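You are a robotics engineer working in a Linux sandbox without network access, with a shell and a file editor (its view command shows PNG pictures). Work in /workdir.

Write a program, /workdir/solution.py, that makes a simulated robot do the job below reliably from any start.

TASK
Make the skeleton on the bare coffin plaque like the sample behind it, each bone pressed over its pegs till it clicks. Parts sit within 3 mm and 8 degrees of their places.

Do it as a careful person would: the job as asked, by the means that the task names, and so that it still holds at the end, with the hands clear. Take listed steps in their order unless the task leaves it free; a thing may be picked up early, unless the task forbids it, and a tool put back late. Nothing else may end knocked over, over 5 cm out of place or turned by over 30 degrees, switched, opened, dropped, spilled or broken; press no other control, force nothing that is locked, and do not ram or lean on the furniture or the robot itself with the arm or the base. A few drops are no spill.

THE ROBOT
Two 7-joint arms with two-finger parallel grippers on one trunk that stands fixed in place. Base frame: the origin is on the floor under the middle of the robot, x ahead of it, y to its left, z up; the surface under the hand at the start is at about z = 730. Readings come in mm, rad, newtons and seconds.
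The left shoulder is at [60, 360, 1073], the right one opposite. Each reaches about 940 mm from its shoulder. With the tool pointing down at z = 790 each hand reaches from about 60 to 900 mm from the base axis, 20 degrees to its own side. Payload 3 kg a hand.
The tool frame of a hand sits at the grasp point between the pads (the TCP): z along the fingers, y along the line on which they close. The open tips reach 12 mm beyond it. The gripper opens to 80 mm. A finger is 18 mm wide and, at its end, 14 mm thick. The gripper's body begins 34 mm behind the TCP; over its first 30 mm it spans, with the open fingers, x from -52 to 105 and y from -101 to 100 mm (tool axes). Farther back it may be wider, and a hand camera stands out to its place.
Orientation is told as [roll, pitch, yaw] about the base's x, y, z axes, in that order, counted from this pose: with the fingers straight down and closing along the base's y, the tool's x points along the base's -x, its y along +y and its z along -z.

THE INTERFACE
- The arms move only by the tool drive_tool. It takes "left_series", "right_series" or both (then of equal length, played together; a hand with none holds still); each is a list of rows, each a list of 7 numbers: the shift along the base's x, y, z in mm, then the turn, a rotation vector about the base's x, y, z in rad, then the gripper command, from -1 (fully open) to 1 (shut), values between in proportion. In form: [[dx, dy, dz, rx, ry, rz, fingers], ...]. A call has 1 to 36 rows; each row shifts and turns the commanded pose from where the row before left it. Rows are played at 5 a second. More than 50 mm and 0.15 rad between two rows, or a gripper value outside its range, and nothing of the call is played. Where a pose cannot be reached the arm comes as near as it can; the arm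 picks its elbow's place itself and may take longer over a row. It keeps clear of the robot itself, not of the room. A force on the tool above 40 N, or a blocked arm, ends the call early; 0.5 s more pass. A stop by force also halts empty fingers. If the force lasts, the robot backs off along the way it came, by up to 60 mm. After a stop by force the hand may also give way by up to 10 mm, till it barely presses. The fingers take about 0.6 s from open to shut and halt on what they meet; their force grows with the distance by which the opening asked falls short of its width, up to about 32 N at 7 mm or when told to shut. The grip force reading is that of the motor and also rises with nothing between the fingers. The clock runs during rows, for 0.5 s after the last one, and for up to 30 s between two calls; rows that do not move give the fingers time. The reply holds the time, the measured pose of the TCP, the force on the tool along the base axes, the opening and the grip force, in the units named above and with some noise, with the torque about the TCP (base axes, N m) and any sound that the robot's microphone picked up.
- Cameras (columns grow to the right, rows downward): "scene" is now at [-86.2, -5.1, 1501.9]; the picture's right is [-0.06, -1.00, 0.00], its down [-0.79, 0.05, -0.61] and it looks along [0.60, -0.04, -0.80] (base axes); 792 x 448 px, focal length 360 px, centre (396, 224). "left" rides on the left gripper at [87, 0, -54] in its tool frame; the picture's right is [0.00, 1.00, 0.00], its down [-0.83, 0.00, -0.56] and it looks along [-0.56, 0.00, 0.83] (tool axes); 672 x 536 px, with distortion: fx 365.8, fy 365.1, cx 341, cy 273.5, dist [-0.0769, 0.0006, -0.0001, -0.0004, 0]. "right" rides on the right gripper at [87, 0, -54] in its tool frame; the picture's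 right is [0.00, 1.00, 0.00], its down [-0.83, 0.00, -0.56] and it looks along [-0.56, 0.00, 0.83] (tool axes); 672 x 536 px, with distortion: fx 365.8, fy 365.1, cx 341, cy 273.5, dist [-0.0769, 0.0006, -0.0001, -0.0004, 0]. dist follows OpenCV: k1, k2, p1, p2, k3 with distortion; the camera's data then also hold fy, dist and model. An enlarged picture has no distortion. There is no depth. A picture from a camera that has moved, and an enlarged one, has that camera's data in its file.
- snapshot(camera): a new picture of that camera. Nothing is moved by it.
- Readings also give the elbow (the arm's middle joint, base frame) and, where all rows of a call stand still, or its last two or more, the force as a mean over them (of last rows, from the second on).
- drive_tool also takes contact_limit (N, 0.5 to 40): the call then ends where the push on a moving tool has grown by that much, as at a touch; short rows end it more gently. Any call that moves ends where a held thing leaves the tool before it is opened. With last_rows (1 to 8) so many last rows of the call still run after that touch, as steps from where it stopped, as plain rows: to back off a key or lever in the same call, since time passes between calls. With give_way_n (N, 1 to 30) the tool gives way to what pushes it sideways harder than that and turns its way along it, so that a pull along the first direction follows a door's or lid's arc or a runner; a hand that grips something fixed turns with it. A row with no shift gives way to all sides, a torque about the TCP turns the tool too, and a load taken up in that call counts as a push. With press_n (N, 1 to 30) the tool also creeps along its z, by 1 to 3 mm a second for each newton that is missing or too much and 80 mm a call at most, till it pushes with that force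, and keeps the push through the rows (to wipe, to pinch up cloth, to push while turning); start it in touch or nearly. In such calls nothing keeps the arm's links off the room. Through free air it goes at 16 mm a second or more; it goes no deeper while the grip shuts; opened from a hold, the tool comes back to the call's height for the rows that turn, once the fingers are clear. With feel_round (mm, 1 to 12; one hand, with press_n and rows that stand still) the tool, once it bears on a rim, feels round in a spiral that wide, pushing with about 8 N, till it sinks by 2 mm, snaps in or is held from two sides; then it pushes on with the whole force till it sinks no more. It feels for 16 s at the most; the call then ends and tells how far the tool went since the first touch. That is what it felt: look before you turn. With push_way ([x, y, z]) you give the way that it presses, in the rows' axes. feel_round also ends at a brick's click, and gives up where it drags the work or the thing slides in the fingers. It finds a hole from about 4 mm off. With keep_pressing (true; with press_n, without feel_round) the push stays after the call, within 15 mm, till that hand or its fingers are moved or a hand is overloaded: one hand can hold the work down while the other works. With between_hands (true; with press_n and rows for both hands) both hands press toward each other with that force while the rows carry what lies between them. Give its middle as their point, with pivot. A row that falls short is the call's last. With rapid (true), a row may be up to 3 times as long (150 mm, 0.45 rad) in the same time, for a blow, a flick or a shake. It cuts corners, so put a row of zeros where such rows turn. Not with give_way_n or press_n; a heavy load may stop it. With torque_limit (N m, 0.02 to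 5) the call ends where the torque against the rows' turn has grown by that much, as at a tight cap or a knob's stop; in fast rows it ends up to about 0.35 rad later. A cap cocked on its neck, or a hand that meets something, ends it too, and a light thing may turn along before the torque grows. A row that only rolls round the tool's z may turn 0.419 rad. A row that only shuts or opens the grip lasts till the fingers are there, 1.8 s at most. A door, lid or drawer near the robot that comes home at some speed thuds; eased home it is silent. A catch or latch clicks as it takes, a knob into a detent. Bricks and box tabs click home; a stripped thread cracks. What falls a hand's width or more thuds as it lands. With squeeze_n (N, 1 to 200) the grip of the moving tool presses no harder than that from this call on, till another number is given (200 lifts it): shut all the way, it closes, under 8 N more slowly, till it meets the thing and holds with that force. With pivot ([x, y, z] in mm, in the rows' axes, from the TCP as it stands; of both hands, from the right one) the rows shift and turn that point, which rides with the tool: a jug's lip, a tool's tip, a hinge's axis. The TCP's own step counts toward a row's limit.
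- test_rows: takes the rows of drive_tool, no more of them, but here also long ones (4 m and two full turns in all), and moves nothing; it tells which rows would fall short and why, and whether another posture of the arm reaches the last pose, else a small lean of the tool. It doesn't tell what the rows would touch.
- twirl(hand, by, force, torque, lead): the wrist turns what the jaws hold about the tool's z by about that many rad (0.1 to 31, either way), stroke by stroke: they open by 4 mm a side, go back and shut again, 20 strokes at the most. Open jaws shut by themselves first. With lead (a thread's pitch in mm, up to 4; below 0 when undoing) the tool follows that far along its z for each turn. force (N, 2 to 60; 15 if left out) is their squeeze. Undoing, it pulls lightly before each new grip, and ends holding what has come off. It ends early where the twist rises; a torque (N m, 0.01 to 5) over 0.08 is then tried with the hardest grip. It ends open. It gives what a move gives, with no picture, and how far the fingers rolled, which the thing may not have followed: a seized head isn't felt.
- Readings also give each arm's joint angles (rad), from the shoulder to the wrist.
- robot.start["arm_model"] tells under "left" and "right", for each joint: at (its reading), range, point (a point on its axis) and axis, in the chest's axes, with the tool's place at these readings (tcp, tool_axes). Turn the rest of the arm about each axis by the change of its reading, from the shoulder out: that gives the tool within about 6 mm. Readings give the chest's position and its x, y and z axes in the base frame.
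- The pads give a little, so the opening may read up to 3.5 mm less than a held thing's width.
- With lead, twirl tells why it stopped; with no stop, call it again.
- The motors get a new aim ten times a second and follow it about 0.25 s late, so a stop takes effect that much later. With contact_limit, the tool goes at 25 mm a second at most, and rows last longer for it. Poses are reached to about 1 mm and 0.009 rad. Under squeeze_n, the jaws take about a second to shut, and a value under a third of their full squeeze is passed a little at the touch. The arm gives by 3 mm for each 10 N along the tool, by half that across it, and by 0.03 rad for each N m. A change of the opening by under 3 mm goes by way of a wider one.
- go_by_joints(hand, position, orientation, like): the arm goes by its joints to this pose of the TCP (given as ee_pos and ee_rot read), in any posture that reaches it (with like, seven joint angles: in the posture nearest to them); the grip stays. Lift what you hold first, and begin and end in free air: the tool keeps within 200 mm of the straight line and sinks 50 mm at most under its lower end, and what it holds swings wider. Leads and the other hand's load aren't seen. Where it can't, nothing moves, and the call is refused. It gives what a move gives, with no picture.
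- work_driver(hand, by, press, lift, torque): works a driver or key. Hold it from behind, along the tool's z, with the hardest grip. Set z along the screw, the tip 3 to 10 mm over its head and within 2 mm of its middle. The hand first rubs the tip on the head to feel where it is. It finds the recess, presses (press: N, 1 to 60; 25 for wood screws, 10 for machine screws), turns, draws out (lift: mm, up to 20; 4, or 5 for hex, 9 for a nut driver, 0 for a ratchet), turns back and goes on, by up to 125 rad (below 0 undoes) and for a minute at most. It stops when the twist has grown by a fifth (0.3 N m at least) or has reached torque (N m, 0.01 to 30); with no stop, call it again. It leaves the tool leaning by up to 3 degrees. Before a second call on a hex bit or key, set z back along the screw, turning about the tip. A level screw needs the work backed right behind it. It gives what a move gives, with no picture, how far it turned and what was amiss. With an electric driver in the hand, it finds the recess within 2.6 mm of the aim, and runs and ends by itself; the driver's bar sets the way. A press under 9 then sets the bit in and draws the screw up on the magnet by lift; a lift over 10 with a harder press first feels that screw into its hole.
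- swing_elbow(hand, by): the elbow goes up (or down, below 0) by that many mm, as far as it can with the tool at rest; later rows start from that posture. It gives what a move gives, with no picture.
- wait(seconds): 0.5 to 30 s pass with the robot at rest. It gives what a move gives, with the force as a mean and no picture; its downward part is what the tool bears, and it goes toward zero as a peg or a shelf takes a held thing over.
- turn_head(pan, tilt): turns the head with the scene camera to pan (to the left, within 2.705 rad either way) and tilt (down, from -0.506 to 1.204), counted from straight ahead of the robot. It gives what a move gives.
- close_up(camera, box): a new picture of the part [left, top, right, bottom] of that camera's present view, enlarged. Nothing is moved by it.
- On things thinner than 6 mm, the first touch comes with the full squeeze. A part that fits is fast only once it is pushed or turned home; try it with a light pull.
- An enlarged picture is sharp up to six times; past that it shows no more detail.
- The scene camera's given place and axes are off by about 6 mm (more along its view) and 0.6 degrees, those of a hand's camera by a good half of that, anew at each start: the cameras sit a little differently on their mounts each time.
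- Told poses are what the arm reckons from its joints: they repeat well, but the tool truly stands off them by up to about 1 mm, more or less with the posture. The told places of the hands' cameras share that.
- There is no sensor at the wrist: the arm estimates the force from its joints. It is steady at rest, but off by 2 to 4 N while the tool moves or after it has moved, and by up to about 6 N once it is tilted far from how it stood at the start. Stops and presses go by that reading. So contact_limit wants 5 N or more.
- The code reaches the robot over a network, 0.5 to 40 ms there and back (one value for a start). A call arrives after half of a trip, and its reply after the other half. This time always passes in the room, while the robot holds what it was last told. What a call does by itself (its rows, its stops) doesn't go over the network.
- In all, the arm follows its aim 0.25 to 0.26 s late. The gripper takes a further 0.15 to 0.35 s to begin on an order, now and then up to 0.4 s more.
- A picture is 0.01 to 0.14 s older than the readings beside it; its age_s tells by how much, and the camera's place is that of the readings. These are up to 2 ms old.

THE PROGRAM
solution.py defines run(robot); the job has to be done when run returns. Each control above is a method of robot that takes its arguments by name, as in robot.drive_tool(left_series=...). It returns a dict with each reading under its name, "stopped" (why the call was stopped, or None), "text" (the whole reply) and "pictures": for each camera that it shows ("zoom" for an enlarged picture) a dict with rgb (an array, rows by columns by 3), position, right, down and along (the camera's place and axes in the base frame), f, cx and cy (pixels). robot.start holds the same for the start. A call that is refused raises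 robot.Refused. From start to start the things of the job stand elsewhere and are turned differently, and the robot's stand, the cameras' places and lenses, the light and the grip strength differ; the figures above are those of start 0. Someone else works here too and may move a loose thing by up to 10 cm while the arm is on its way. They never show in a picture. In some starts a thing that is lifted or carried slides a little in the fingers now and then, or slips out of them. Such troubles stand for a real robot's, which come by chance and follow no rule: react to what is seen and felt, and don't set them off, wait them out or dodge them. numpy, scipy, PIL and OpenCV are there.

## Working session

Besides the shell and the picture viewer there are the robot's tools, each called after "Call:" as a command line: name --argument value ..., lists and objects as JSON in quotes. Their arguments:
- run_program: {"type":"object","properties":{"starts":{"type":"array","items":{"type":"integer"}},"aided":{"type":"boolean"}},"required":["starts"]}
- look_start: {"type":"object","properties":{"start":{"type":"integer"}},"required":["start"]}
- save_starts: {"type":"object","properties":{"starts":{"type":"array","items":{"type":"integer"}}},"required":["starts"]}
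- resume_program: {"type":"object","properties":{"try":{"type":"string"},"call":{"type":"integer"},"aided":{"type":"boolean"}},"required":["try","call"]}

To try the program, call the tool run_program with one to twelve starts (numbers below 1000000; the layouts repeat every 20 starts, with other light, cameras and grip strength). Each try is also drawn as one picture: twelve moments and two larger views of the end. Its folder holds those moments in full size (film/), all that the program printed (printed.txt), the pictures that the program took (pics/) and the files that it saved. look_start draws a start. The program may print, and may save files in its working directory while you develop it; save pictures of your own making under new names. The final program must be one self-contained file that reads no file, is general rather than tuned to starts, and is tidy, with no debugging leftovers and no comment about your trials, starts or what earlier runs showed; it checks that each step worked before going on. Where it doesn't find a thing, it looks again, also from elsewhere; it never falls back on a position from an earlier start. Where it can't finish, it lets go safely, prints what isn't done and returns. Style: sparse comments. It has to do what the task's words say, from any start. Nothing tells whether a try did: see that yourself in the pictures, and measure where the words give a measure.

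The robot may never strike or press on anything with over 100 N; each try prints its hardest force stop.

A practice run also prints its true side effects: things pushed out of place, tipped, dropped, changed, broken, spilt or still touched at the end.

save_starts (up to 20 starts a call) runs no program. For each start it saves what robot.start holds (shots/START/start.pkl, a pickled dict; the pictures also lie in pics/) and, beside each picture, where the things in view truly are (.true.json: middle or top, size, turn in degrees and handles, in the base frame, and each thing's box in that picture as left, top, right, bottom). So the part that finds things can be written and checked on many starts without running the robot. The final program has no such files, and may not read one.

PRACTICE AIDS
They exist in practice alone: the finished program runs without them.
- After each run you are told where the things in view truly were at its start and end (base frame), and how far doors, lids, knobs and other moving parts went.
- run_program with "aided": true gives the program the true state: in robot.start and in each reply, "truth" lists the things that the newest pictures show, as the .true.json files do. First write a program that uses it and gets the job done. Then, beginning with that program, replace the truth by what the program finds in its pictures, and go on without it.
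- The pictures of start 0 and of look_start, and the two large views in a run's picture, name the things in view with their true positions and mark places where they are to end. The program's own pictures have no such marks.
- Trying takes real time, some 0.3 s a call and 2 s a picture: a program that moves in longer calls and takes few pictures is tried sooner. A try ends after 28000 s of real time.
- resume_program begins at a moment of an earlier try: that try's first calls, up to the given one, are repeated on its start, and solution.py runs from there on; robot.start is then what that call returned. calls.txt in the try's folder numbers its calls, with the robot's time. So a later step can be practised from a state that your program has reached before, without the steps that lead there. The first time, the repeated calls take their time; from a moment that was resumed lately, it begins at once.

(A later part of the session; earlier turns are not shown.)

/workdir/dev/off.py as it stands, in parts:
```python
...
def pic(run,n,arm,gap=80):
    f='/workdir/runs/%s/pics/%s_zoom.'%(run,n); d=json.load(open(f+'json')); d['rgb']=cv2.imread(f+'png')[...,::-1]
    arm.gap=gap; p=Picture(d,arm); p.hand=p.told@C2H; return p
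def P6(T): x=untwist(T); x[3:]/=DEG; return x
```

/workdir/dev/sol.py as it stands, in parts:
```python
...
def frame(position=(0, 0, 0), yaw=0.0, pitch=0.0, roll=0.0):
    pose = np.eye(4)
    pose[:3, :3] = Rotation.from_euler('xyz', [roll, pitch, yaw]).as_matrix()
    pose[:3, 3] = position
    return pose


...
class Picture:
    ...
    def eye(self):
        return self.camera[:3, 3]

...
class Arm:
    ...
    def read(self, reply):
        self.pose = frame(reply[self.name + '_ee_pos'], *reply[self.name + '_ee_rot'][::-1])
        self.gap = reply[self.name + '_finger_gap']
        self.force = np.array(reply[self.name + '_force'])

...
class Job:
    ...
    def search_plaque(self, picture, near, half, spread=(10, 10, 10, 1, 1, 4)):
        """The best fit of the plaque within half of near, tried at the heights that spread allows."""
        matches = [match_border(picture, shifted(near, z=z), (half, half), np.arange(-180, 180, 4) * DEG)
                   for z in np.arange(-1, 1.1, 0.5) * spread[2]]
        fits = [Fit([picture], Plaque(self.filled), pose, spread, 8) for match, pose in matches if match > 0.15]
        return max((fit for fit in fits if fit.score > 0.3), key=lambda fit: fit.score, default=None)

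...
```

Call:
run_program --starts '[150,151,152,154,155,156,157,158,159,160,161,162]'

```text
start 150: the program ran to its end; ended at 632 s after 459 calls; force stops 0; side effects: none; picture: runs/031_start150/film.png
truly, at the start (base frame, mm): coffin plaque middle [686.0, -67.0, 747.0], turned -90.0 degrees; skull middle [637.0, -429.0, 744.0], turned -54.0 degrees; rib cage middle [811.0, 131.0, 744.0], turned 83.0 degrees; hip bone middle [715.0, -402.0, 744.0], turned -80.0 degrees; upper arm bone middle [611.0, 93.0, 744.0], turned -75.0 degrees; upper arm bone middle [795.0, -232.0, 744.0], turned -120.0 degrees; forearm bone middle [717.0, 108.0, 744.0], turned 129.0 degrees; forearm bone middle [676.0, -320.0, 744.0], turned -70.0 degrees; thigh bone middle [686.0, 263.0, 744.0], turned -82.0 degrees; thigh bone middle [624.0, -241.0, 744.0], turned -84.0 degrees; shin bone middle [676.0, 197.0, 744.0], turned 5.0 degrees; shin bone middle [705.0, -232.0, 744.0], turned -84.0 degrees; foot bone middle [598.0, 176.0, 744.0], turned -60.0 degrees; foot bone middle [611.0, -303.0, 744.0], turned 149.0 degrees; ball of twine middle [610.0, 394.0, 766.0], turned -73.0 degrees; skeleton kit board middle [781.0, -67.0, 734.0], turned -90.0 degrees
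truly, at the end (base frame, mm): coffin plaque middle [687.0, -67.0, 747.0], turned -90.0 degrees; skull middle [814.0, -67.0, 753.0], turned -90.0 degrees; rib cage middle [759.0, -67.0, 753.0], turned -90.0 degrees; hip bone middle [715.0, -67.0, 753.0], turned -90.0 degrees; upper arm bone middle [760.0, -11.0, 753.0], turned 90.0 degrees; upper arm bone middle [759.0, -123.0, 753.0], turned -90.0 degrees; forearm bone middle [702.0, -11.0, 753.0], turned -90.0 degrees; forearm bone middle [702.0, -123.0, 753.0], turned -90.0 degrees; thigh bone middle [665.0, -48.0, 753.0], turned 90.0 degrees; thigh bone middle [664.0, -86.0, 753.0], turned -91.0 degrees; shin bone middle [604.0, -48.0, 753.0], turned 90.0 degrees; shin bone middle [603.0, -86.0, 753.0], turned -90.0 degrees; foot bone middle [559.0, -47.0, 753.0], turned -90.0 degrees; foot bone middle [559.0, -85.0, 753.0], turned -90.0 degrees; ball of twine middle [610.0, 394.0, 766.0], turned -73.0 degrees; winding peg middle [765.0, 472.0, 761.0], turned -90.0 degrees
All bones clicked home and were seen in place.

start 151: the program ran to its end; ended at 461 s after 360 calls; force stops 0; side effects: none; picture: runs/031_start151/film.png
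truly, at the start (base frame, mm): coffin plaque middle [525.0, 35.0, 747.0], turned -90.0 degrees; skull middle [471.0, -288.0, 744.0], turned 175.0 degrees; rib cage middle [365.0, 268.0, 744.0], turned -115.0 degrees; hip bone middle [555.0, -300.0, 744.0], turned -80.0 degrees; upper arm bone middle [468.0, 206.0, 744.0], turned -21.0 degrees; upper arm bone middle [625.0, -137.0, 744.0], turned -176.0 degrees; forearm bone middle [561.0, 202.0, 744.0], turned -100.0 degrees; forearm bone middle [516.0, -218.0, 744.0], turned -70.0 degrees; thigh bone middle [540.0, 356.0, 744.0], turned 36.0 degrees; thigh bone middle [450.0, -125.0, 744.0], turned -102.0 degrees; shin bone middle [534.0, 270.0, 744.0], turned -8.0 degrees; shin bone middle [545.0, -130.0, 744.0], turned -84.0 degrees; foot bone middle [458.0, 271.0, 744.0], turned 154.0 degrees; foot bone middle [436.0, -196.0, 744.0], turned 51.0 degrees; ball of twine middle [528.0, 491.0, 766.0], turned -69.0 degrees; winding peg middle [615.0, 528.0, 761.0], turned -90.0 degrees
truly, at the end (base frame, mm): coffin plaque middle [480.0, 2.0, 747.0], turned -91.0 degrees; skull middle [607.0, 1.0, 753.0], turned -91.0 degrees; rib cage middle [552.0, 1.0, 753.0], turned -91.0 degrees; hip bone middle [508.0, 2.0, 753.0], turned -91.0 degrees; upper arm bone middle [553.0, 57.0, 753.0], turned -91.0 degrees; upper arm bone middle [552.0, -55.0, 753.0], turned 89.0 degrees; forearm bone middle [496.0, 58.0, 753.0], turned -91.0 degrees; forearm bone middle [495.0, -54.0, 753.0], turned -90.0 degrees; thigh bone middle [458.0, 22.0, 753.0], turned 89.0 degrees; thigh bone middle [457.0, -16.0, 753.0], turned -91.0 degrees; shin bone middle [397.0, 22.0, 753.0], turned 89.0 degrees; shin bone middle [397.0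, -16.0, 753.0], turned -91.0 degrees; foot bone middle [353.0, 23.0, 753.0], turned -90.0 degrees; foot bone middle [352.0, -15.0, 753.0], turned -91.0 degrees; ball of twine middle [528.0, 491.0, 766.0], turned -69.0 degrees; winding peg middle [615.0, 528.0, 761.0], turned -90.0 degrees
All bones clicked home and were seen in place.

start 152: the program ran to its end; ended at 464 s after 372 calls; force stops 0; side effects: none; picture: runs/031_start152/film.png
truly, at the start (base frame, mm): coffin plaque middle [525.0, -15.0, 747.0], turned -90.0 degrees; skull middle [466.0, -352.0, 744.0], turned 48.0 degrees; rib cage middle [672.0, 151.0, 744.0], turned 68.0 degrees; hip bone middle [544.0, -339.0, 744.0], turned -128.0 degrees; upper arm bone middle [450.0, 145.0, 744.0], turned -75.0 degrees; upper arm bone middle [635.0, -180.0, 744.0], turned -120.0 degrees; forearm bone middle [561.0, 152.0, 744.0], turned -100.0 degrees; forearm bone middle [516.0, -268.0, 744.0], turned -70.0 degrees; thigh bone middle [533.0, 313.0, 744.0], turned -78.0 degrees; thigh bone middle [459.0, -163.0, 744.0], turned 123.0 degrees; shin bone middle [525.0, 230.0, 744.0], turned -115.0 degrees; shin bone middle [545.0, -180.0, 744.0], turned -84.0 degrees; foot bone middle [437.0, 228.0, 744.0], turned -60.0 degrees; foot bone middle [432.0, -264.0, 744.0], turned -105.0 degrees; skeleton kit board middle [620.0, -15.0, 734.0], turned -90.0 degrees; skeleton sample middle [815.0, -15.0, 884.0], turned -90.0 degrees
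truly, at the end (base frame, mm): coffin plaque middle [527.0, -15.0, 747.0], turned -90.0 degrees; skull middle [654.0, -15.0, 753.0], turned -90.0 degrees; rib cage middle [599.0, -15.0, 753.0], turned -90.0 degrees; hip bone middle [555.0, -15.0, 753.0], turned -90.0 degrees; upper arm bone middle [600.0, 41.0, 753.0], turned -90.0 degrees; upper arm bone middle [600.0, -71.0, 753.0], turned -92.0 degrees; forearm bone middle [543.0, 41.0, 753.0], turned -90.0 degrees; forearm bone middle [543.0, -71.0, 753.0], turned -90.0 degrees; thigh bone middle [505.0, 4.0, 753.0], turned -90.0 degrees; thigh bone middle [505.0, -34.0, 753.0], turned 90.0 degrees; shin bone middle [444.0, 4.0, 753.0], turned -91.0 degrees; shin bone middle [444.0, -34.0, 753.0], turned -90.0 degrees; foot bone middle [400.0, 4.0, 753.0], turned -90.0 degrees; foot bone middle [400.0, -34.0, 753.0], turned -91.0 degrees; ball of twine middle [522.0, 438.0, 766.0], turned -110.0 degrees; winding peg middle [615.0, 478.0, 761.0], turned -90.0 degrees
All bones clicked home and were seen in place.

start 154: the program ran to its end; ended at 465 s after 382 calls; force stops 0; side effects: none; picture: runs/031_start154/film.png
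truly, at the start (base frame, mm): coffin plaque middle [575.0, -65.0, 747.0], turned -90.0 degrees; skull middle [483.0, -383.0, 744.0], turned -34.0 degrees; rib cage middle [720.0, 280.0, 744.0], turned 95.0 degrees; hip bone middle [605.0, -400.0, 744.0], turned -80.0 degrees; upper arm bone middle [500.0, 95.0, 744.0], turned -75.0 degrees; upper arm bone middle [685.0, -230.0, 744.0], turned -120.0 degrees; forearm bone middle [611.0, 102.0, 744.0], turned -100.0 degrees; forearm bone middle [549.0, -308.0, 744.0], turned 78.0 degrees; thigh bone middle [555.0, 279.0, 744.0], turned 82.0 degrees; thigh bone middle [500.0, -225.0, 744.0], turned -102.0 degrees; shin bone middle [563.0, 179.0, 744.0], turned -67.0 degrees; shin bone middle [581.0, -233.0, 744.0], turned 175.0 degrees; foot bone middle [487.0, 179.0, 744.0], turned -60.0 degrees; foot bone middle [466.0, -295.0, 744.0], turned -112.0 degrees; ball of twine middle [549.0, 397.0, 766.0], turned -106.0 degrees; winding peg middle [665.0, 428.0, 761.0], turned -90.0 degrees
truly, at the end (base frame, mm): coffin plaque middle [575.0, -66.0, 747.0], turned -90.0 degrees; skull middle [702.0, -66.0, 753.0], turned -90.0 degrees; rib cage middle [647.0, -66.0, 753.0], turned -90.0 degrees; hip bone middle [603.0, -66.0, 753.0], turned -90.0 degrees; upper arm bone middle [648.0, -10.0, 753.0], turned -90.0 degrees; upper arm bone middle [648.0, -122.0, 753.0], turned -90.0 degrees; forearm bone middle [591.0, -10.0, 753.0], turned -90.0 degrees; forearm bone middle [591.0, -122.0, 753.0], turned -90.0 degrees; thigh bone middle [553.0, -47.0, 753.0], turned 90.0 degrees; thigh bone middle [553.0, -85.0, 753.0], turned -90.0 degrees; shin bone middle [492.0, -47.0, 753.0], turned -90.0 degrees; shin bone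 middle [492.0, -85.0, 753.0], turned 90.0 degrees; foot bone middle [448.0, -47.0, 753.0], turned -90.0 degrees; foot bone middle [448.0, -85.0, 753.0], turned -90.0 degrees; ball of twine middle [549.0, 397.0, 766.0], turned -106.0 degrees; winding peg middle [665.0, 472.0, 761.0], turned -90.0 degrees
All bones clicked home and were seen in place.

start 155: the program ran to its end; ended at 601 s after 430 calls; force stops 0; side effects: none; picture: runs/031_start155/film.png
truly, at the start (base frame, mm): coffin plaque middle [715.0, 25.0, 747.0], turned -90.0 degrees; skull middle [855.0, -232.0, 744.0], turned -134.0 degrees; rib cage middle [891.0, 262.0, 744.0], turned 103.0 degrees; hip bone middle [735.0, -291.0, 744.0], turned -13.0 degrees; upper arm bone middle [640.0, 186.0, 744.0], turned -75.0 degrees; upper arm bone middle [824.0, -140.0, 744.0], turned -120.0 degrees; forearm bone middle [728.0, 205.0, 744.0], turned 107.0 degrees; forearm bone middle [705.0, -228.0, 744.0], turned -70.0 degrees; thigh bone middle [716.0, 355.0, 744.0], turned -82.0 degrees; thigh bone middle [639.0, -134.0, 744.0], turned -102.0 degrees; shin bone middle [715.0, 270.0, 744.0], turned -115.0 degrees; shin bone middle [743.0, -122.0, 744.0], turned -159.0 degrees; foot bone middle [627.0, 269.0, 744.0], turned -60.0 degrees; foot bone middle [637.0, -215.0, 744.0], turned -48.0 degrees; ball of twine middle [735.0, 497.0, 766.0], turned -84.0 degrees; winding peg middle [815.0, 528.0, 761.0], turned -90.0 degrees
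truly, at the end (base frame, mm): coffin plaque middle [715.0, 24.0, 747.0], turned -90.0 degrees; skull middle [842.0, 24.0, 753.0], turned -90.0 degrees; rib cage middle [787.0, 24.0, 753.0], turned -90.0 degrees; hip bone middle [743.0, 24.0, 753.0], turned -90.0 degrees; upper arm bone middle [788.0, 80.0, 753.0], turned 91.0 degrees; upper arm bone middle [788.0, -32.0, 753.0], turned -89.0 degrees; forearm bone middle [730.0, 80.0, 753.0], turned -90.0 degrees; forearm bone middle [730.0, -32.0, 753.0], turned -90.0 degrees; thigh bone middle [693.0, 43.0, 753.0], turned 90.0 degrees; thigh bone middle [693.0, 5.0, 753.0], turned 90.0 degrees; shin bone middle [632.0, 43.0, 753.0], turned -90.0 degrees; shin bone middle [632.0, 5.0, 753.0], turned -90.0 degrees; foot bone middle [587.0, 43.0, 753.0], turned -89.0 degrees; foot bone middle [587.0, 5.0, 753.0], turned -90.0 degrees; ball of twine middle [735.0, 497.0, 766.0], turned -84.0 degrees
All bones clicked home and were seen in place.

start 156: the program ran to its end; ended at 471 s after 375 calls; force stops 0; side effects: none; picture: runs/031_start156/film.png
truly, at the start (base frame, mm): coffin plaque middle [625.0, 35.0, 747.0], turned -90.0 degrees; skull middle [760.0, -276.0, 744.0], turned 23.0 degrees; rib cage middle [761.0, 345.0, 744.0], turned 59.0 degrees; hip bone middle [655.0, -300.0, 744.0], turned -80.0 degrees; upper arm bone middle [566.0, 178.0, 744.0], turned -119.0 degrees; upper arm bone middle [735.0, -130.0, 744.0], turned -120.0 degrees; forearm bone middle [661.0, 202.0, 744.0], turned -100.0 degrees; forearm bone middle [634.0, -223.0, 744.0], turned -149.0 degrees; thigh bone middle [625.0, 365.0, 744.0], turned -82.0 degrees; thigh bone middle [550.0, -125.0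, 744.0], turned -102.0 degrees; shin bone middle [625.0, 280.0, 744.0], turned -115.0 degrees; shin bone middle [645.0, -130.0, 744.0], turned -84.0 degrees; foot bone middle [537.0, 279.0, 744.0], turned -60.0 degrees; foot bone middle [532.0, -199.0, 744.0], turned 45.0 degrees; ball of twine middle [639.0, 513.0, 766.0], turned -114.0 degrees; winding peg middle [715.0, 528.0, 761.0], turned -90.0 degrees
truly, at the end (base frame, mm): coffin plaque middle [567.0, 72.0, 747.0], turned -90.0 degrees; skull middle [694.0, 72.0, 753.0], turned -90.0 degrees; rib cage middle [639.0, 72.0, 753.0], turned -90.0 degrees; hip bone middle [595.0, 72.0, 753.0], turned -90.0 degrees; upper arm bone middle [640.0, 128.0, 753.0], turned -91.0 degrees; upper arm bone middle [640.0, 16.0, 753.0], turned 90.0 degrees; forearm bone middle [583.0, 128.0, 753.0], turned -90.0 degrees; forearm bone middle [583.0, 16.0, 753.0], turned -90.0 degrees; thigh bone middle [545.0, 91.0, 753.0], turned -90.0 degrees; thigh bone middle [545.0, 53.0, 753.0], turned -90.0 degrees; shin bone middle [484.0, 91.0, 753.0], turned -90.0 degrees; shin bone middle [484.0, 53.0, 753.0], turned 90.0 degrees; foot bone middle [440.0, 91.0, 753.0], turned -90.0 degrees; foot bone middle [440.0, 53.0, 753.0], turned -89.0 degrees; ball of twine middle [639.0, 513.0, 766.0], turned -114.0 degrees; winding peg middle [715.0, 528.0, 761.0], turned -90.0 degrees
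All bones clicked home and were seen in place.

start 157: the program ran to its end; ended at 526 s after 401 calls; force stops 0; side effects: none; picture: runs/031_start157/film.png
truly, at the start (base frame, mm): coffin plaque middle [632.0, -16.0, 747.0], turned -90.0 degrees; skull middle [742.0, -380.0, 744.0], turned 96.0 degrees; rib cage middle [790.0, 152.0, 744.0], turned 130.0 degrees; hip bone middle [663.0, -351.0, 744.0], turned -80.0 degrees; upper arm bone middle [556.0, 143.0, 744.0], turned -75.0 degrees; upper arm bone middle [742.0, -181.0, 744.0], turned -120.0 degrees; forearm bone middle [667.0, 151.0, 744.0], turned -100.0 degrees; forearm bone middle [609.0, -270.0, 744.0], turned 74.0 degrees; thigh bone middle [627.0, 332.0, 744.0], turned -178.0 degrees; thigh bone middle [557.0, -177.0, 744.0], turned -102.0 degrees; shin bone middle [629.0, 248.0, 744.0], turned -103.0 degrees; shin bone middle [652.0, -181.0, 744.0], turned -84.0 degrees; foot bone middle [561.0, 237.0, 744.0], turned -26.0 degrees; foot bone middle [539.0, -266.0, 744.0], turned -105.0 degrees; ball of twine middle [586.0, 433.0, 766.0], turned -66.0 degrees; winding peg middle [715.0, 478.0, 761.0], turned -90.0 degrees
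truly, at the end (base frame, mm): coffin plaque middle [631.0, -16.0, 747.0], turned -90.0 degrees; skull middle [758.0, -15.0, 753.0], turned -89.0 degrees; rib cage middle [703.0, -16.0, 753.0], turned -90.0 degrees; hip bone middle [659.0, -16.0, 753.0], turned -89.0 degrees; upper arm bone middle [704.0, 40.0, 753.0], turned 91.0 degrees; upper arm bone middle [704.0, -72.0, 753.0], turned 90.0 degrees; forearm bone middle [646.0, 40.0, 753.0], turned -90.0 degrees; forearm bone middle [647.0, -72.0, 753.0], turned -90.0 degrees; thigh bone middle [609.0, 3.0, 753.0], turned -90.0 degrees; thigh bone middle [609.0, -35.0, 753.0], turned -90.0 degrees; shin bone middle [548.0, 2.0, 753.0], turned -90.0 degrees; shin bone middle [548.0, -36.0, 753.0], turned -90.0 degrees; foot bone middle [503.0, 2.0, 753.0], turned -90.0 degrees; foot bone middle [503.0, -36.0, 753.0], turned -90.0 degrees; ball of twine middle [586.0, 433.0, 766.0], turned -66.0 degrees; winding peg middle [715.0, 478.0, 761.0], turned -90.0 degrees
All bones clicked home and were seen in place.

start 158: the program ran to its end; ended at 490 s after 387 calls; force stops 0; side effects: none; picture: runs/031_start158/film.png
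truly, at the start (base frame, mm): coffin plaque middle [575.0, 35.0, 747.0], turned -90.0 degrees; skull middle [555.0, -390.0, 735.0], turned 154.0 degrees; rib cage middle [771.0, 226.0, 744.0], turned -142.0 degrees; hip bone middle [605.0, -300.0, 744.0], turned -80.0 degrees; upper arm bone middle [500.0, 195.0, 744.0], turned -75.0 degrees; upper arm bone middle [661.0, -119.0, 744.0], turned 129.0 degrees; forearm bone middle [611.0, 202.0, 744.0], turned -100.0 degrees; forearm bone middle [566.0, -218.0, 744.0], turned -70.0 degrees; thigh bone middle [590.0, 357.0, 744.0], turned 147.0 degrees; thigh bone middle [500.0, -125.0, 744.0], turned -102.0 degrees; shin bone middle [580.0, 266.0, 744.0], turned -30.0 degrees; shin bone middle [595.0, -130.0, 744.0], turned -84.0 degrees; foot bone middle [463.0, 287.0, 744.0], turned 97.0 degrees; foot bone middle [482.0, -214.0, 744.0], turned -105.0 degrees; ball of twine middle [489.0, 505.0, 766.0], turned -71.0 degrees; skeleton kit board middle [670.0, 35.0, 734.0], turned -90.0 degrees
truly, at the end (base frame, mm): coffin plaque middle [576.0, 34.0, 747.0], turned -90.0 degrees; skull middle [703.0, 34.0, 753.0], turned -90.0 degrees; rib cage middle [648.0, 34.0, 753.0], turned -90.0 degrees; hip bone middle [604.0, 34.0, 753.0], turned -90.0 degrees; upper arm bone middle [649.0, 90.0, 753.0], turned -91.0 degrees; upper arm bone middle [649.0, -22.0, 753.0], turned 90.0 degrees; forearm bone middle [591.0, 90.0, 753.0], turned -90.0 degrees; forearm bone middle [591.0, -22.0, 753.0], turned -90.0 degrees; thigh bone middle [554.0, 53.0, 753.0], turned -90.0 degrees; thigh bone middle [554.0, 15.0, 753.0], turned -91.0 degrees; shin bone middle [493.0, 53.0, 753.0], turned -90.0 degrees; shin bone middle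 [493.0, 15.0, 753.0], turned 90.0 degrees; foot bone middle [448.0, 53.0, 753.0], turned -89.0 degrees; foot bone middle [448.0, 15.0, 753.0], turned -91.0 degrees; ball of twine middle [489.0, 505.0, 766.0], turned -71.0 degrees; winding peg middle [665.0, 528.0, 761.0], turned -90.0 degrees
All bones clicked home and were seen in place.

start 159: the program ran to its end; ended at 519 s after 384 calls; force stops 0; side effects: none; picture: runs/031_start159/film.png
truly, at the start (base frame, mm): coffin plaque middle [675.0, 85.0, 747.0], turned -90.0 degrees; skull middle [863.0, -154.0, 744.0], turned -115.0 degrees; rib cage middle [803.0, 438.0, 744.0], turned -52.0 degrees; hip bone middle [689.0, -241.0, 744.0], turned 10.0 degrees; upper arm bone middle [599.0, 264.0, 744.0], turned -13.0 degrees; upper arm bone middle [785.0, -80.0, 744.0], turned -120.0 degrees; forearm bone middle [699.0, 257.0, 744.0], turned 75.0 degrees; forearm bone middle [653.0, -160.0, 744.0], turned 125.0 degrees; thigh bone middle [664.0, 432.0, 744.0], turned 122.0 degrees; thigh bone middle [600.0, -75.0, 744.0], turned -102.0 degrees; shin bone middle [675.0, 330.0, 744.0], turned -115.0 degrees; shin bone middle [695.0, -80.0, 744.0], turned -84.0 degrees; foot bone middle [600.0, 343.0, 744.0], turned -131.0 degrees; foot bone middle [582.0, -164.0, 744.0], turned -105.0 degrees; skeleton kit board middle [770.0, 85.0, 734.0], turned -90.0 degrees; ball of twine middle [611.0, 540.0, 766.0], turned -121.0 degrees
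truly, at the end (base frame, mm): coffin plaque middle [675.0, 85.0, 747.0], turned -90.0 degrees; skull middle [802.0, 85.0, 753.0], turned -90.0 degrees; rib cage middle [747.0, 85.0, 753.0], turned -90.0 degrees; hip bone middle [703.0, 85.0, 753.0], turned -90.0 degrees; upper arm bone middle [748.0, 141.0, 753.0], turned -89.0 degrees; upper arm bone middle [748.0, 29.0, 753.0], turned -90.0 degrees; forearm bone middle [690.0, 141.0, 753.0], turned -90.0 degrees; forearm bone middle [691.0, 29.0, 753.0], turned -90.0 degrees; thigh bone middle [653.0, 104.0, 753.0], turned 90.0 degrees; thigh bone middle [653.0, 66.0, 753.0], turned 90.0 degrees; shin bone middle [592.0, 104.0, 753.0], turned -90.0 degrees; shin bone middle [592.0, 66.0, 753.0], turned 90.0 degrees; foot bone middle [547.0, 104.0, 753.0], turned -89.0 degrees; foot bone middle [548.0, 66.0, 753.0], turned -89.0 degrees; ball of twine middle [611.0, 540.0, 766.0], turned -121.0 degrees; winding peg middle [765.0, 578.0, 761.0], turned -90.0 degrees
All bones clicked home and were seen in place.

start 160: the program ran to its end; ended at 444 s after 366 calls; force stops 0; side effects: none; picture: runs/031_start160/film.png
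truly, at the start (base frame, mm): coffin plaque middle [525.0, -65.0, 747.0], turned -90.0 degrees; skull middle [347.0, -212.0, 744.0], turned -159.0 degrees; rib cage middle [625.0, 246.0, 744.0], turned -131.0 degrees; hip bone middle [555.0, -400.0, 744.0], turned -80.0 degrees; upper arm bone middle [466.0, 83.0, 744.0], turned 122.0 degrees; upper arm bone middle [635.0, -230.0, 744.0], turned -120.0 degrees; forearm bone middle [561.0, 102.0, 744.0], turned -100.0 degrees; forearm bone middle [512.0, -324.0, 744.0], turned 170.0 degrees; thigh bone middle [525.0, 265.0, 744.0], turned -82.0 degrees; thigh bone middle [450.0, -225.0, 744.0], turned -102.0 degrees; shin bone middle [533.0, 163.0, 744.0], turned 0.0 degrees; shin bone middle [531.0, -214.0, 744.0], turned 11.0 degrees; foot bone middle [437.0, 178.0, 744.0], turned -60.0 degrees; foot bone middle [432.0, -314.0, 744.0], turned -105.0 degrees; ball of twine middle [452.0, 385.0, 766.0], turned -103.0 degrees; winding peg middle [615.0, 428.0, 761.0], turned -90.0 degrees
truly, at the end (base frame, mm): coffin plaque middle [527.0, -64.0, 747.0], turned -90.0 degrees; skull middle [654.0, -64.0, 753.0], turned -90.0 degrees; rib cage middle [599.0, -65.0, 753.0], turned -90.0 degrees; hip bone middle [555.0, -64.0, 753.0], turned -90.0 degrees; upper arm bone middle [600.0, -8.0, 753.0], turned 90.0 degrees; upper arm bone middle [600.0, -120.0, 753.0], turned -91.0 degrees; forearm bone middle [543.0, -8.0, 753.0], turned -90.0 degrees; forearm bone middle [543.0, -120.0, 753.0], turned -91.0 degrees; thigh bone middle [505.0, -45.0, 753.0], turned -90.0 degrees; thigh bone middle [505.0, -83.0, 753.0], turned -90.0 degrees; shin bone middle [444.0, -45.0, 753.0], turned 90.0 degrees; shin bone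 middle [444.0, -83.0, 753.0], turned -90.0 degrees; foot bone middle [400.0, -45.0, 753.0], turned -90.0 degrees; foot bone middle [400.0, -83.0, 753.0], turned -90.0 degrees; ball of twine middle [452.0, 385.0, 766.0], turned -103.0 degrees; winding peg middle [615.0, 472.0, 761.0], turned -90.0 degrees
All bones clicked home and were seen in place.

start 161: the program ran to its end; ended at 527 s after 432 calls; force stops 0; side effects: none; picture: runs/031_start161/film.png
truly, at the start (base frame, mm): coffin plaque middle [575.0, -15.0, 747.0], turned -90.0 degrees; skull middle [717.0, -281.0, 744.0], turned -20.0 degrees; rib cage middle [678.0, 345.0, 744.0], turned -116.0 degrees; hip bone middle [625.0, -343.0, 744.0], turned 40.0 degrees; upper arm bone middle [500.0, 145.0, 744.0], turned -75.0 degrees; upper arm bone middle [703.0, -183.0, 744.0], turned -96.0 degrees; forearm bone middle [611.0, 152.0, 744.0], turned -100.0 degrees; forearm bone middle [566.0, -268.0, 744.0], turned -70.0 degrees; thigh bone middle [575.0, 315.0, 744.0], turned -82.0 degrees; thigh bone middle [502.0, -194.0, 744.0], turned -102.0 degrees; shin bone middle [575.0, 230.0, 744.0], turned -115.0 degrees; shin bone middle [605.0, -172.0, 744.0], turned 131.0 degrees; foot bone middle [487.0, 228.0, 744.0], turned -60.0 degrees; foot bone middle [461.0, -258.0, 744.0], turned 165.0 degrees; ball of twine middle [533.0, 446.0, 766.0], turned -107.0 degrees; skeleton kit board middle [670.0, -15.0, 734.0], turned -90.0 degrees
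truly, at the end (base frame, mm): coffin plaque middle [577.0, -15.0, 747.0], turned -90.0 degrees; skull middle [704.0, -15.0, 753.0], turned -90.0 degrees; rib cage middle [649.0, -15.0, 753.0], turned -90.0 degrees; hip bone middle [605.0, -15.0, 753.0], turned -90.0 degrees; upper arm bone middle [650.0, 41.0, 753.0], turned -91.0 degrees; upper arm bone middle [649.0, -71.0, 753.0], turned -90.0 degrees; forearm bone middle [592.0, 41.0, 753.0], turned -90.0 degrees; forearm bone middle [592.0, -71.0, 753.0], turned -90.0 degrees; thigh bone middle [554.0, 4.0, 753.0], turned -90.0 degrees; thigh bone middle [554.0, -34.0, 753.0], turned -90.0 degrees; shin bone middle [494.0, 4.0, 753.0], turned -90.0 degrees; shin bone middle [494.0, -34.0, 753.0], turned 90.0 degrees; foot bone middle [449.0, 4.0, 753.0], turned -90.0 degrees; foot bone middle [449.0, -34.0, 753.0], turned -90.0 degrees; ball of twine middle [533.0, 446.0, 766.0], turned -107.0 degrees; winding peg middle [665.0, 478.0, 761.0], turned -90.0 degrees
All bones clicked home and were seen in place.

start 162: the program ran to its end; ended at 499 s after 404 calls; force stops 0; side effects: none; picture: runs/031_start162/film.png
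truly, at the start (base frame, mm): coffin plaque middle [625.0, -65.0, 747.0], turned -90.0 degrees; skull middle [483.0, -376.0, 744.0], turned -152.0 degrees; rib cage middle [510.0, 252.0, 744.0], turned 97.0 degrees; hip bone middle [655.0, -400.0, 744.0], turned -80.0 degrees; upper arm bone middle [531.0, 90.0, 744.0], turned 122.0 degrees; upper arm bone middle [735.0, -230.0, 744.0], turned -120.0 degrees; forearm bone middle [661.0, 102.0, 744.0], turned -100.0 degrees; forearm bone middle [616.0, -318.0, 744.0], turned -70.0 degrees; thigh bone middle [625.0, 265.0, 744.0], turned -82.0 degrees; thigh bone middle [550.0, -225.0, 744.0], turned -102.0 degrees; shin bone middle [625.0, 180.0, 744.0], turned -115.0 degrees; shin bone middle [641.0, -250.0, 744.0], turned -13.0 degrees; foot bone middle [537.0, 178.0, 744.0], turned -60.0 degrees; foot bone middle [532.0, -314.0, 744.0], turned -105.0 degrees; ball of twine middle [584.0, 393.0, 766.0], turned -77.0 degrees; winding peg middle [715.0, 428.0, 761.0], turned -90.0 degrees
truly, at the end (base frame, mm): coffin plaque middle [625.0, -65.0, 747.0], turned -90.0 degrees; skull middle [752.0, -65.0, 753.0], turned -90.0 degrees; rib cage middle [697.0, -65.0, 753.0], turned -90.0 degrees; hip bone middle [653.0, -65.0, 753.0], turned -90.0 degrees; upper arm bone middle [698.0, -9.0, 753.0], turned -90.0 degrees; upper arm bone middle [698.0, -121.0, 753.0], turned -90.0 degrees; forearm bone middle [641.0, -9.0, 753.0], turned -90.0 degrees; forearm bone middle [641.0, -121.0, 753.0], turned -90.0 degrees; thigh bone middle [603.0, -46.0, 753.0], turned -90.0 degrees; thigh bone middle [603.0, -84.0, 753.0], turned -90.0 degrees; shin bone middle [542.0, -46.0, 753.0], turned -90.0 degrees; shin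 bone middle [542.0, -84.0, 753.0], turned -90.0 degrees; foot bone middle [498.0, -46.0, 753.0], turned -90.0 degrees; foot bone middle [498.0, -84.0, 753.0], turned -90.0 degrees; ball of twine middle [584.0, 393.0, 766.0], turned -77.0 degrees; winding peg middle [715.0, 472.0, 761.0], turned -90.0 degrees
All bones clicked home and were seen in place.
```

```bash
cd /workdir && ls runs/031_start151 runs/031_start151/film | head -40 && head -c 1500 runs/031_start151/calls.txt && echo && for s in 150 151 152 154 155 156 157 158 159 160 161 162; do echo "== $s"; grep -i -o -E "thud[a-z]*|left the tool|leaves|slid[a-z]*|slip[a-z]*|pop[a-z]*|click[a-z]*|snap[a-z]*|stopped[^,;.]*" runs/031_start$s/calls.txt | sort | uniq -c; done
```

```text
runs/031_start151:
calls.txt
film
film.png
pics
printed.txt
solution.py

runs/031_start151/film:
00_0s.png
01_29s.png
02_54s.png
03_83s.png
04_106s.png
05_135s.png
06_160s.png
07_200s.png
08_251s.png
09_312s.png
10_391s.png
11_461s.png
1 2.2 s drive_tool
2 4.3 s drive_tool
3 7.2 s drive_tool
4 7.3 s close_up
5 9.8 s drive_tool
6 9.8 s close_up
7 10.3 s test_rows
8 16.9 s drive_tool
9 16.9 s close_up
10 17.9 s test_rows
11 21.0 s drive_tool
12 21.0 s close_up
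13 22.0 s test_rows
14 25.2 s drive_tool
15 25.2 s close_up
16 26.1 s test_rows
17 28.6 s drive_tool
18 28.7 s close_up
19 29.6 s test_rows
20 32.4 s drive_tool
21 32.4 s close_up
22 33.4 s test_rows
23 35.7 s drive_tool
24 37.7 s drive_tool
25 40.1 s drive_tool
26 41.4 s drive_tool
27 41.5 s test_rows
28 46.0 s drive_tool
29 46.1 s close_up
30 47.8 s test_rows
31 49.8 s drive_tool
32 49.8 s close_up
33 51.5 s test_rows
34 53.6 s drive_tool
35 53.6 s close_up
36 55.8 s test_rows
37 57.5 s drive_tool
38 57.6 s test_rows
39 64.1 s drive_tool
40 64.1 s close_up
41 65.2 s test_rows
42 68.4 s drive_tool
43 68.4 s close_up
44 69.4 s test_rows
45 72.6 s drive_tool
46 72.6 s close_up
47 73.5 s test_rows
48 76.1 s drive_tool
49 76.1 s close_up
50 77.2 s test_rows
51 79.9 s drive_tool
52 80.0 s close_up
53 81.1 s test_rows
54 83.2 s drive_tool
55 85.1 s drive_tool
56 87.6 s drive_tool
57 88.9 s drive_tool
58 89.0 s test_rows
59 93.5 s drive_tool
60 93.6 s close_up
61 95.2 s test_rows
62 97.0 s drive_tool
63 97.0 s close_up
64 98.7 s test_rows
65 100.6 s drive_tool
66 100.7 s close_up
67 104.5 s test_rows
68 106.3 s drive_tool
69 106.4 s test_rows
70 109.9 s drive_tool
71 109.9 s close_up
72 110.3 s test_rows
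73 111.5 s drive_tool
74 113.2 s drive_tool
75 114.5 s 
== 150
== 151
== 152
== 154
== 155
== 156
== 157
== 158
== 159
== 160
== 161
== 162
```

View /workdir/runs/031_start156/film.png

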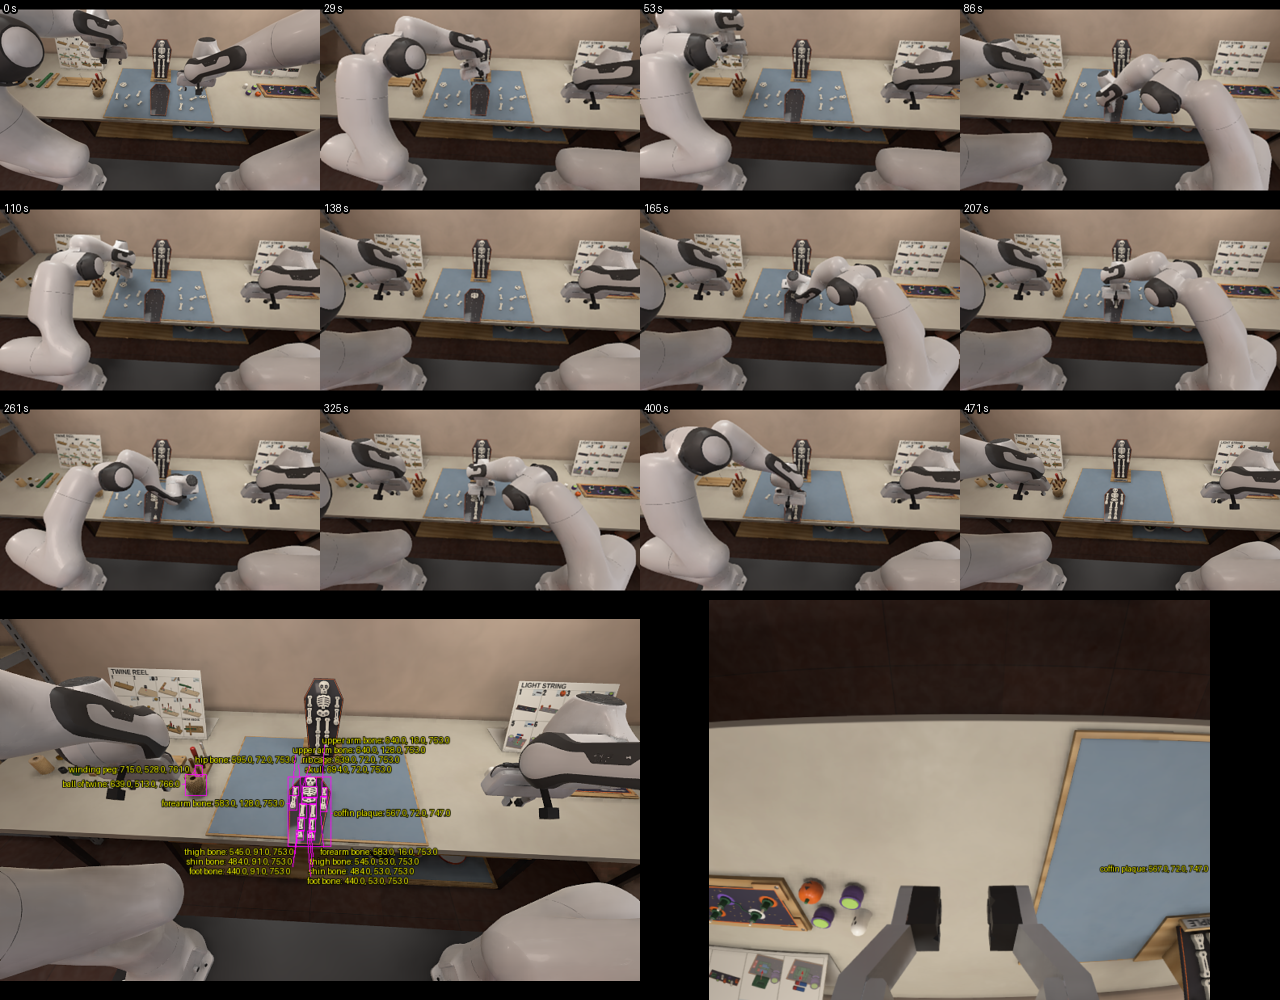

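View /workdir/runs/031_start150/film.png

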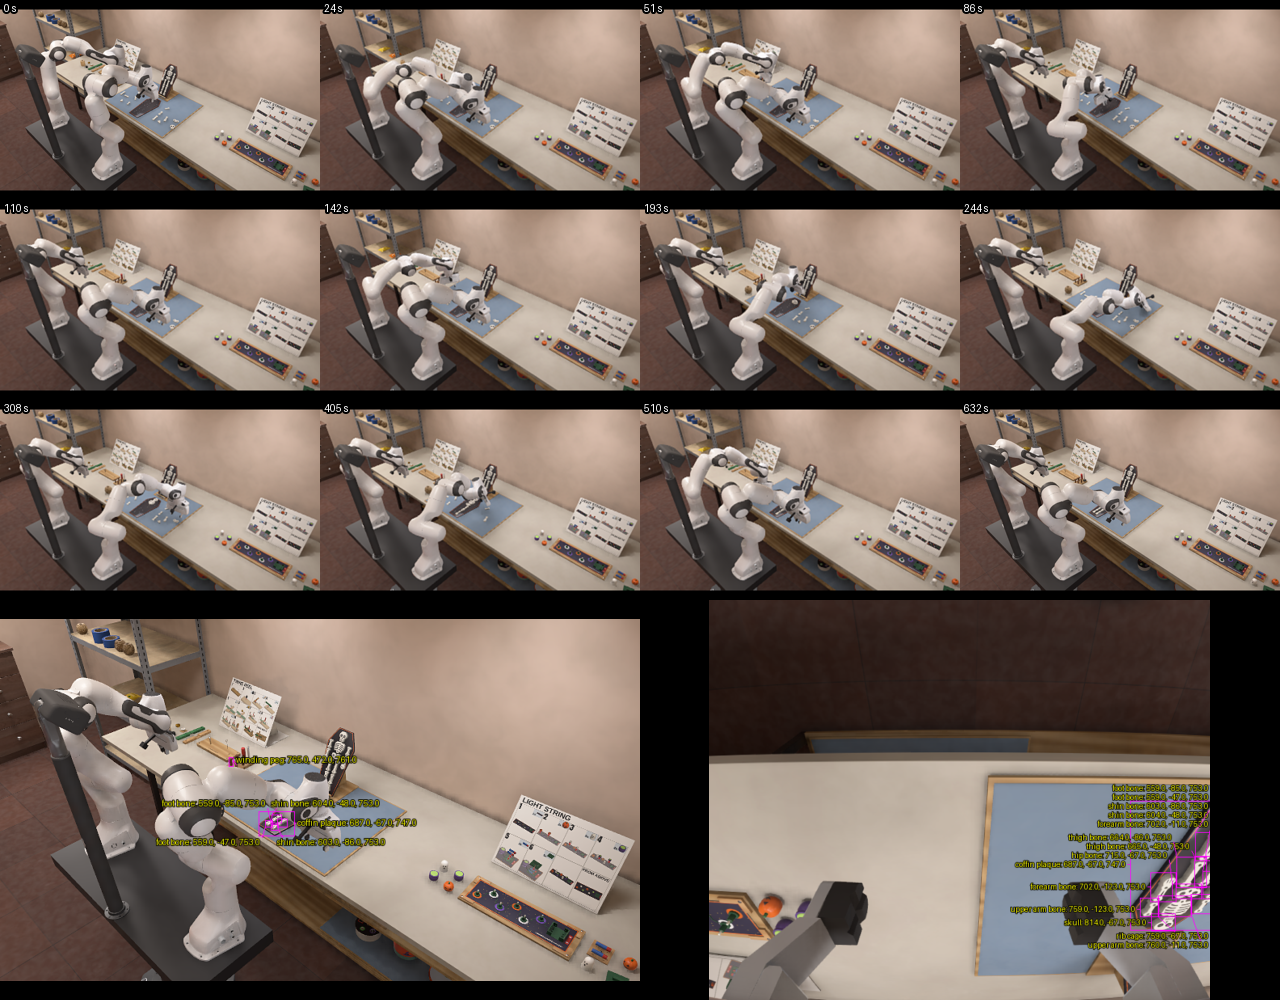

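```bash
cd /workdir && ls runs/031_start156/pics | head -30 && cat runs/031_start156/pics/$(ls runs/031_start156/pics | grep json | sed -n 8p) && echo && sed -n 1,45p runs/031_start156/calls.txt | tr '\n' ';' && echo && cat dev/off.py
```

```text
000_left.json
000_left.png
000_right.json
000_right.png
000_scene.json
000_scene.png
005_zoom.json
005_zoom.png
007_zoom.json
007_zoom.png
011_zoom.json
011_zoom.png
014_zoom.json
014_zoom.png
018_zoom.json
018_zoom.png
022_zoom.json
022_zoom.png
025_zoom.json
025_zoom.png
035_zoom.json
035_zoom.png
039_zoom.json
039_zoom.png
043_zoom.json
043_zoom.png
049_zoom.json
049_zoom.png
052_zoom.json
052_zoom.png
{"position": [573.4, 49.0, 1015.8], "right": [0.5151, 0.8571, 0.0004], "down": [0.857, -0.5151, 0.0175], "along": [0.0153, -0.0087, -0.9998], "f": 379.0, "cx": 342.0, "cy": 275.6, "age_s": 0.022}
1 2.1 s drive_tool;2 4.7 s drive_tool;3 7.5 s drive_tool;4 7.6 s close_up;5 10.3 s drive_tool;6 10.3 s close_up;7 10.8 s test_rows;8 17.1 s drive_tool;9 17.1 s close_up;10 18.1 s test_rows;11 21.2 s drive_tool;12 21.2 s close_up;13 22.2 s test_rows;14 25.3 s drive_tool;15 25.3 s close_up;16 26.3 s test_rows;17 28.8 s drive_tool;18 28.8 s close_up;19 29.8 s test_rows;20 32.5 s drive_tool;21 32.5 s close_up;22 33.5 s test_rows;23 36.0 s drive_tool;24 37.9 s drive_tool;25 40.0 s drive_tool;26 41.3 s drive_tool;27 41.4 s test_rows;28 46.1 s drive_tool;29 46.1 s close_up;30 47.8 s test_rows;31 49.5 s drive_tool;32 49.5 s close_up;33 51.3 s test_rows;34 53.2 s drive_tool;35 53.2 s close_up;36 55.3 s test_rows;37 57.4 s drive_tool;38 57.5 s test_rows;39 63.8 s drive_tool;40 63.8 s close_up;41 64.8 s test_rows;42 67.7 s drive_tool;43 67.7 s close_up;44 68.6 s test_rows;45 71.7 s drive_tool;
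import sys,glob,pickle,zlib,json,numpy as np,cv2
sys.path.insert(0,'/workdir/dev')
from sol import *
import sol
np.set_printoptions(precision=2,suppress=True,linewidth=200)
class R:
    start=pickle.load(open('/workdir/shots/0/start.pkl','rb')); Refused=Exception
def job(run,call=None):
    S=pickle.loads(zlib.decompress(open('/workdir/runs/%s/states.z'%run,'rb').read())); g=S['ground']
    s=S[call or min(k for k in S if k!='ground')]
    j=Job(R)
    for a,m in zip(j.arms,s['mounts']): a.mount=m
    j.plaque=s['plaque']; j.bones=[Bone(KINDS[k],p,sc,fl) for (k,p,sc),fl in zip(s['bones'],s['flat'])]
    j.filled=[SEATS[i] for i in s['filled']]
    j.ground.level,j.ground.fixed,j.ground.mat,j.ground.sample=g['level'],g['fixed'].astype(np.float32),g['mat'],g['sample']
    return j
p0=pickle.load(open('/workdir/runs/019_start109/pics.pkl','rb'))[3]; C2H=inverse(p0['told'])@p0['hand']
def pic(run,n,arm,gap=80):
    f='/workdir/runs/%s/pics/%s_zoom.'%(run,n); d=json.load(open(f+'json')); d['rgb']=cv2.imread(f+'png')[...,::-1]
    arm.gap=gap; p=Picture(d,arm); p.hand=p.told@C2H; return p
def P6(T): x=untwist(T); x[3:]/=DEG; return x
```

```bash
cd /workdir && cat > dev/t20.py <<'E'
exec(open('/workdir/dev/off.py').read())
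import os
for run,c in (('031_start156',(625,35)),('031_start151',(525,35))):
    j=Job(R); print(run)
    calls=[l.split() for l in open('/workdir/runs/%s/calls.txt'%run)]
    ups=[(l[0],l[1]) for l in calls if l[3]=='close_up']
    names=sorted(f[:3] for f in os.listdir('/workdir/runs/%s/pics'%run) if f.endswith('zoom.json'))
    for n,u in list(zip(names,ups))[:22]:
        p=pic(run,n,j.arms[0])
        f=j.search_plaque(p,frame((*c,747)),150)
        print(n,u,p.eye.round(), None if f is None else (P6(f.pose).round(1),round(f.score,2)))
E
python dev/t20.py
```

```text
031_start156
005 ('4', '7.6') [ 314.   79. 1074.] (array([620.5,  39.2, 752.8,  -0.1,   0.7,  -0.1]), np.float64(0.62))
007 ('6', '10.3') [ 526.   40. 1081.] None
011 ('9', '17.1') [653.  26. 997.] (array([624.1,  32.3, 746.3,   0.7,   0.4,  -0.1]), np.float64(0.71))
014 ('12', '21.2') [ 605.   60. 1004.] (array([628.2,  33.6, 745.7,   0.2,   0.1,  -0. ]), np.float64(0.67))
018 ('15', '25.3') [ 573.   49. 1016.] (array([627.6,  37.3, 745.4,  -0.6,   0. ,   0.1]), np.float64(0.7))
022 ('18', '28.8') [ 574.   25. 1005.] (array([624.6,  38.3, 746. ,  -0.4,   0.1,   0.1]), np.float64(0.72))
025 ('21', '32.5') [500.  95. 947.] (array([627.4,  37.5, 747.1,  -0.5,  -0.1,  -0. ]), np.float64(0.79))
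035 ('29', '46.1') [ 524.  287. 1035.] (array([567.4,  76.7, 747.9,  -0.1,   0.1,   0.3]), np.float64(0.74))
039 ('32', '49.5') [ 675.  294. 1028.] (array([566.7,  75.9, 746.3,  -0.3,   0.4,   0. ]), np.float64(0.85))
043 ('35', '53.2') [ 618.  461. 1116.] (array([566.5,  77.6, 748.6,  -0.9,  -0.3,   0.6]), np.float64(0.72))
049 ('40', '63.8') [ 658.   54. 1000.] (array([565. ,  72.9, 745. ,   0.1,  -0.2,   0.7]), np.float64(0.87))
052 ('43', '67.7') [ 550.   50. 1005.] (array([564.9,  74.5, 745.3,  -0.5,   0.1,   0.8]), np.float64(0.83))
056 ('46', '71.7') [ 494.   39. 1017.] (array([565. ,  74.8, 744.7,  -0.4,   0. ,   0.7]), np.float64(0.82))
059 ('49', '75.2') [ 509.   84. 1005.] (array([565.9,  74.6, 744.8,   0.2,   0.4,   0.7]), np.float64(0.87))
063 ('52', '78.8') [454.   1. 947.] (array([565.8,  75.5, 745.4,  -0.6,   0.2,   0.7]), np.float64(0.83))
073 ('60', '92.0') [ 469. -183. 1037.] None
076 ('63', '95.5') [ 620. -194. 1027.] (array([563.8,  74.3, 745.5,   0.4,   0.6,   0.9]), np.float64(0.88))
080 ('66', '99.3') [ 562. -355. 1116.] (array([562.6,  78.5, 741.8,   0.2,   0.1,   1. ]), np.float64(0.81))
087 ('71', '109.7') [703. 380. 889.] None
094 ('77', '115.6') [704. 381. 830.] None
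099 ('81', '122.2') [707.  76. 861.] (array([565.6,  69.8, 747.1,  -0.1,   0.2,   0.4]), np.float64(0.86))
101 ('83', '123.5') [705.  73. 852.] None
031_start151
005 ('4', '7.3') [ 312.   80. 1072.] (array([524.9,  36. , 745.5,  -0.2,  -1. ,  -0.1]), np.float64(0.63))
007 ('6', '9.8') [ 429.   36. 1082.] None
011 ('9', '16.9') [556.  18. 999.] (array([526.8,  33.1, 747.3,  -0.8,  -0.1,  -0.1]), np.float64(0.76))
014 ('12', '21.0') [ 509.   58. 1004.] (array([527.6,  35.7, 747. ,   0.1,  -0.1,  -0.1]), np.float64(0.7))
018 ('15', '25.2') [ 493.   40. 1016.] (array([525.7,  37. , 747.2,  -0.3,  -0.1,  -0.1]), np.float64(0.69))
022 ('18', '28.7') [ 470.   25. 1004.] (array([523.6,  36. , 747.3,  -0.4,  -0.1,  -0.1]), np.float64(0.77))
025 ('21', '32.4') [403. 103. 948.] (array([524.7,  37.7, 747.4,   0.3,  -0.5,  -0.1]), np.float64(0.81))
035 ('29', '46.1') [ 424.  290. 1035.] None
039 ('32', '49.8') [ 625.  288. 1036.] None
043 ('35', '53.6') [ 519.  459. 1116.] None
049 ('40', '64.1') [555.  60. 998.] (array([478.9,   3.5, 744.3,  -1.2,  -0.3,  -0.5]), np.float64(0.74))
052 ('43', '68.4') [ 463.  -21. 1004.] (array([479.4,   1.8, 744. ,  -0.4,  -0.1,  -0.6]), np.float64(0.76))
056 ('46', '72.6') [ 446.   -2. 1018.] (array([477.4,   1.1, 743.6,  -0.3,   0.1,  -0.5]), np.float64(0.69))
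060 ('49', '76.1') [ 420.    8. 1006.] (array([476.8,   2.3, 743.9,   0.2,   0. ,  -0.6]), np.float64(0.69))
063 ('52', '80.0') [364. -75. 947.] (array([478.4,   2.3, 744.9,   0.6,  -0. ,  -0.5]), np.float64(0.82))
073 ('60', '93.6') [ 376. -255. 1037.] None
077 ('63', '97.0') [ 574. -254. 1036.] (array([476.4,   1. , 745.2,   0.3,   0.5,  -0.2]), np.float64(0.81))
081 ('66', '100.7') [ 466. -424. 1116.] (array([476.8,  -1.4, 747.8,   0. ,   0.1,  -1. ]), np.float64(0.72))
087 ('71', '109.9') [319. 288. 907.] None
094 ('77', '116.1') [320. 289. 848.] None
099 ('81', '120.8') [500.   3. 880.] None
101 ('83', '122.2') [499.   4. 868.] None
```

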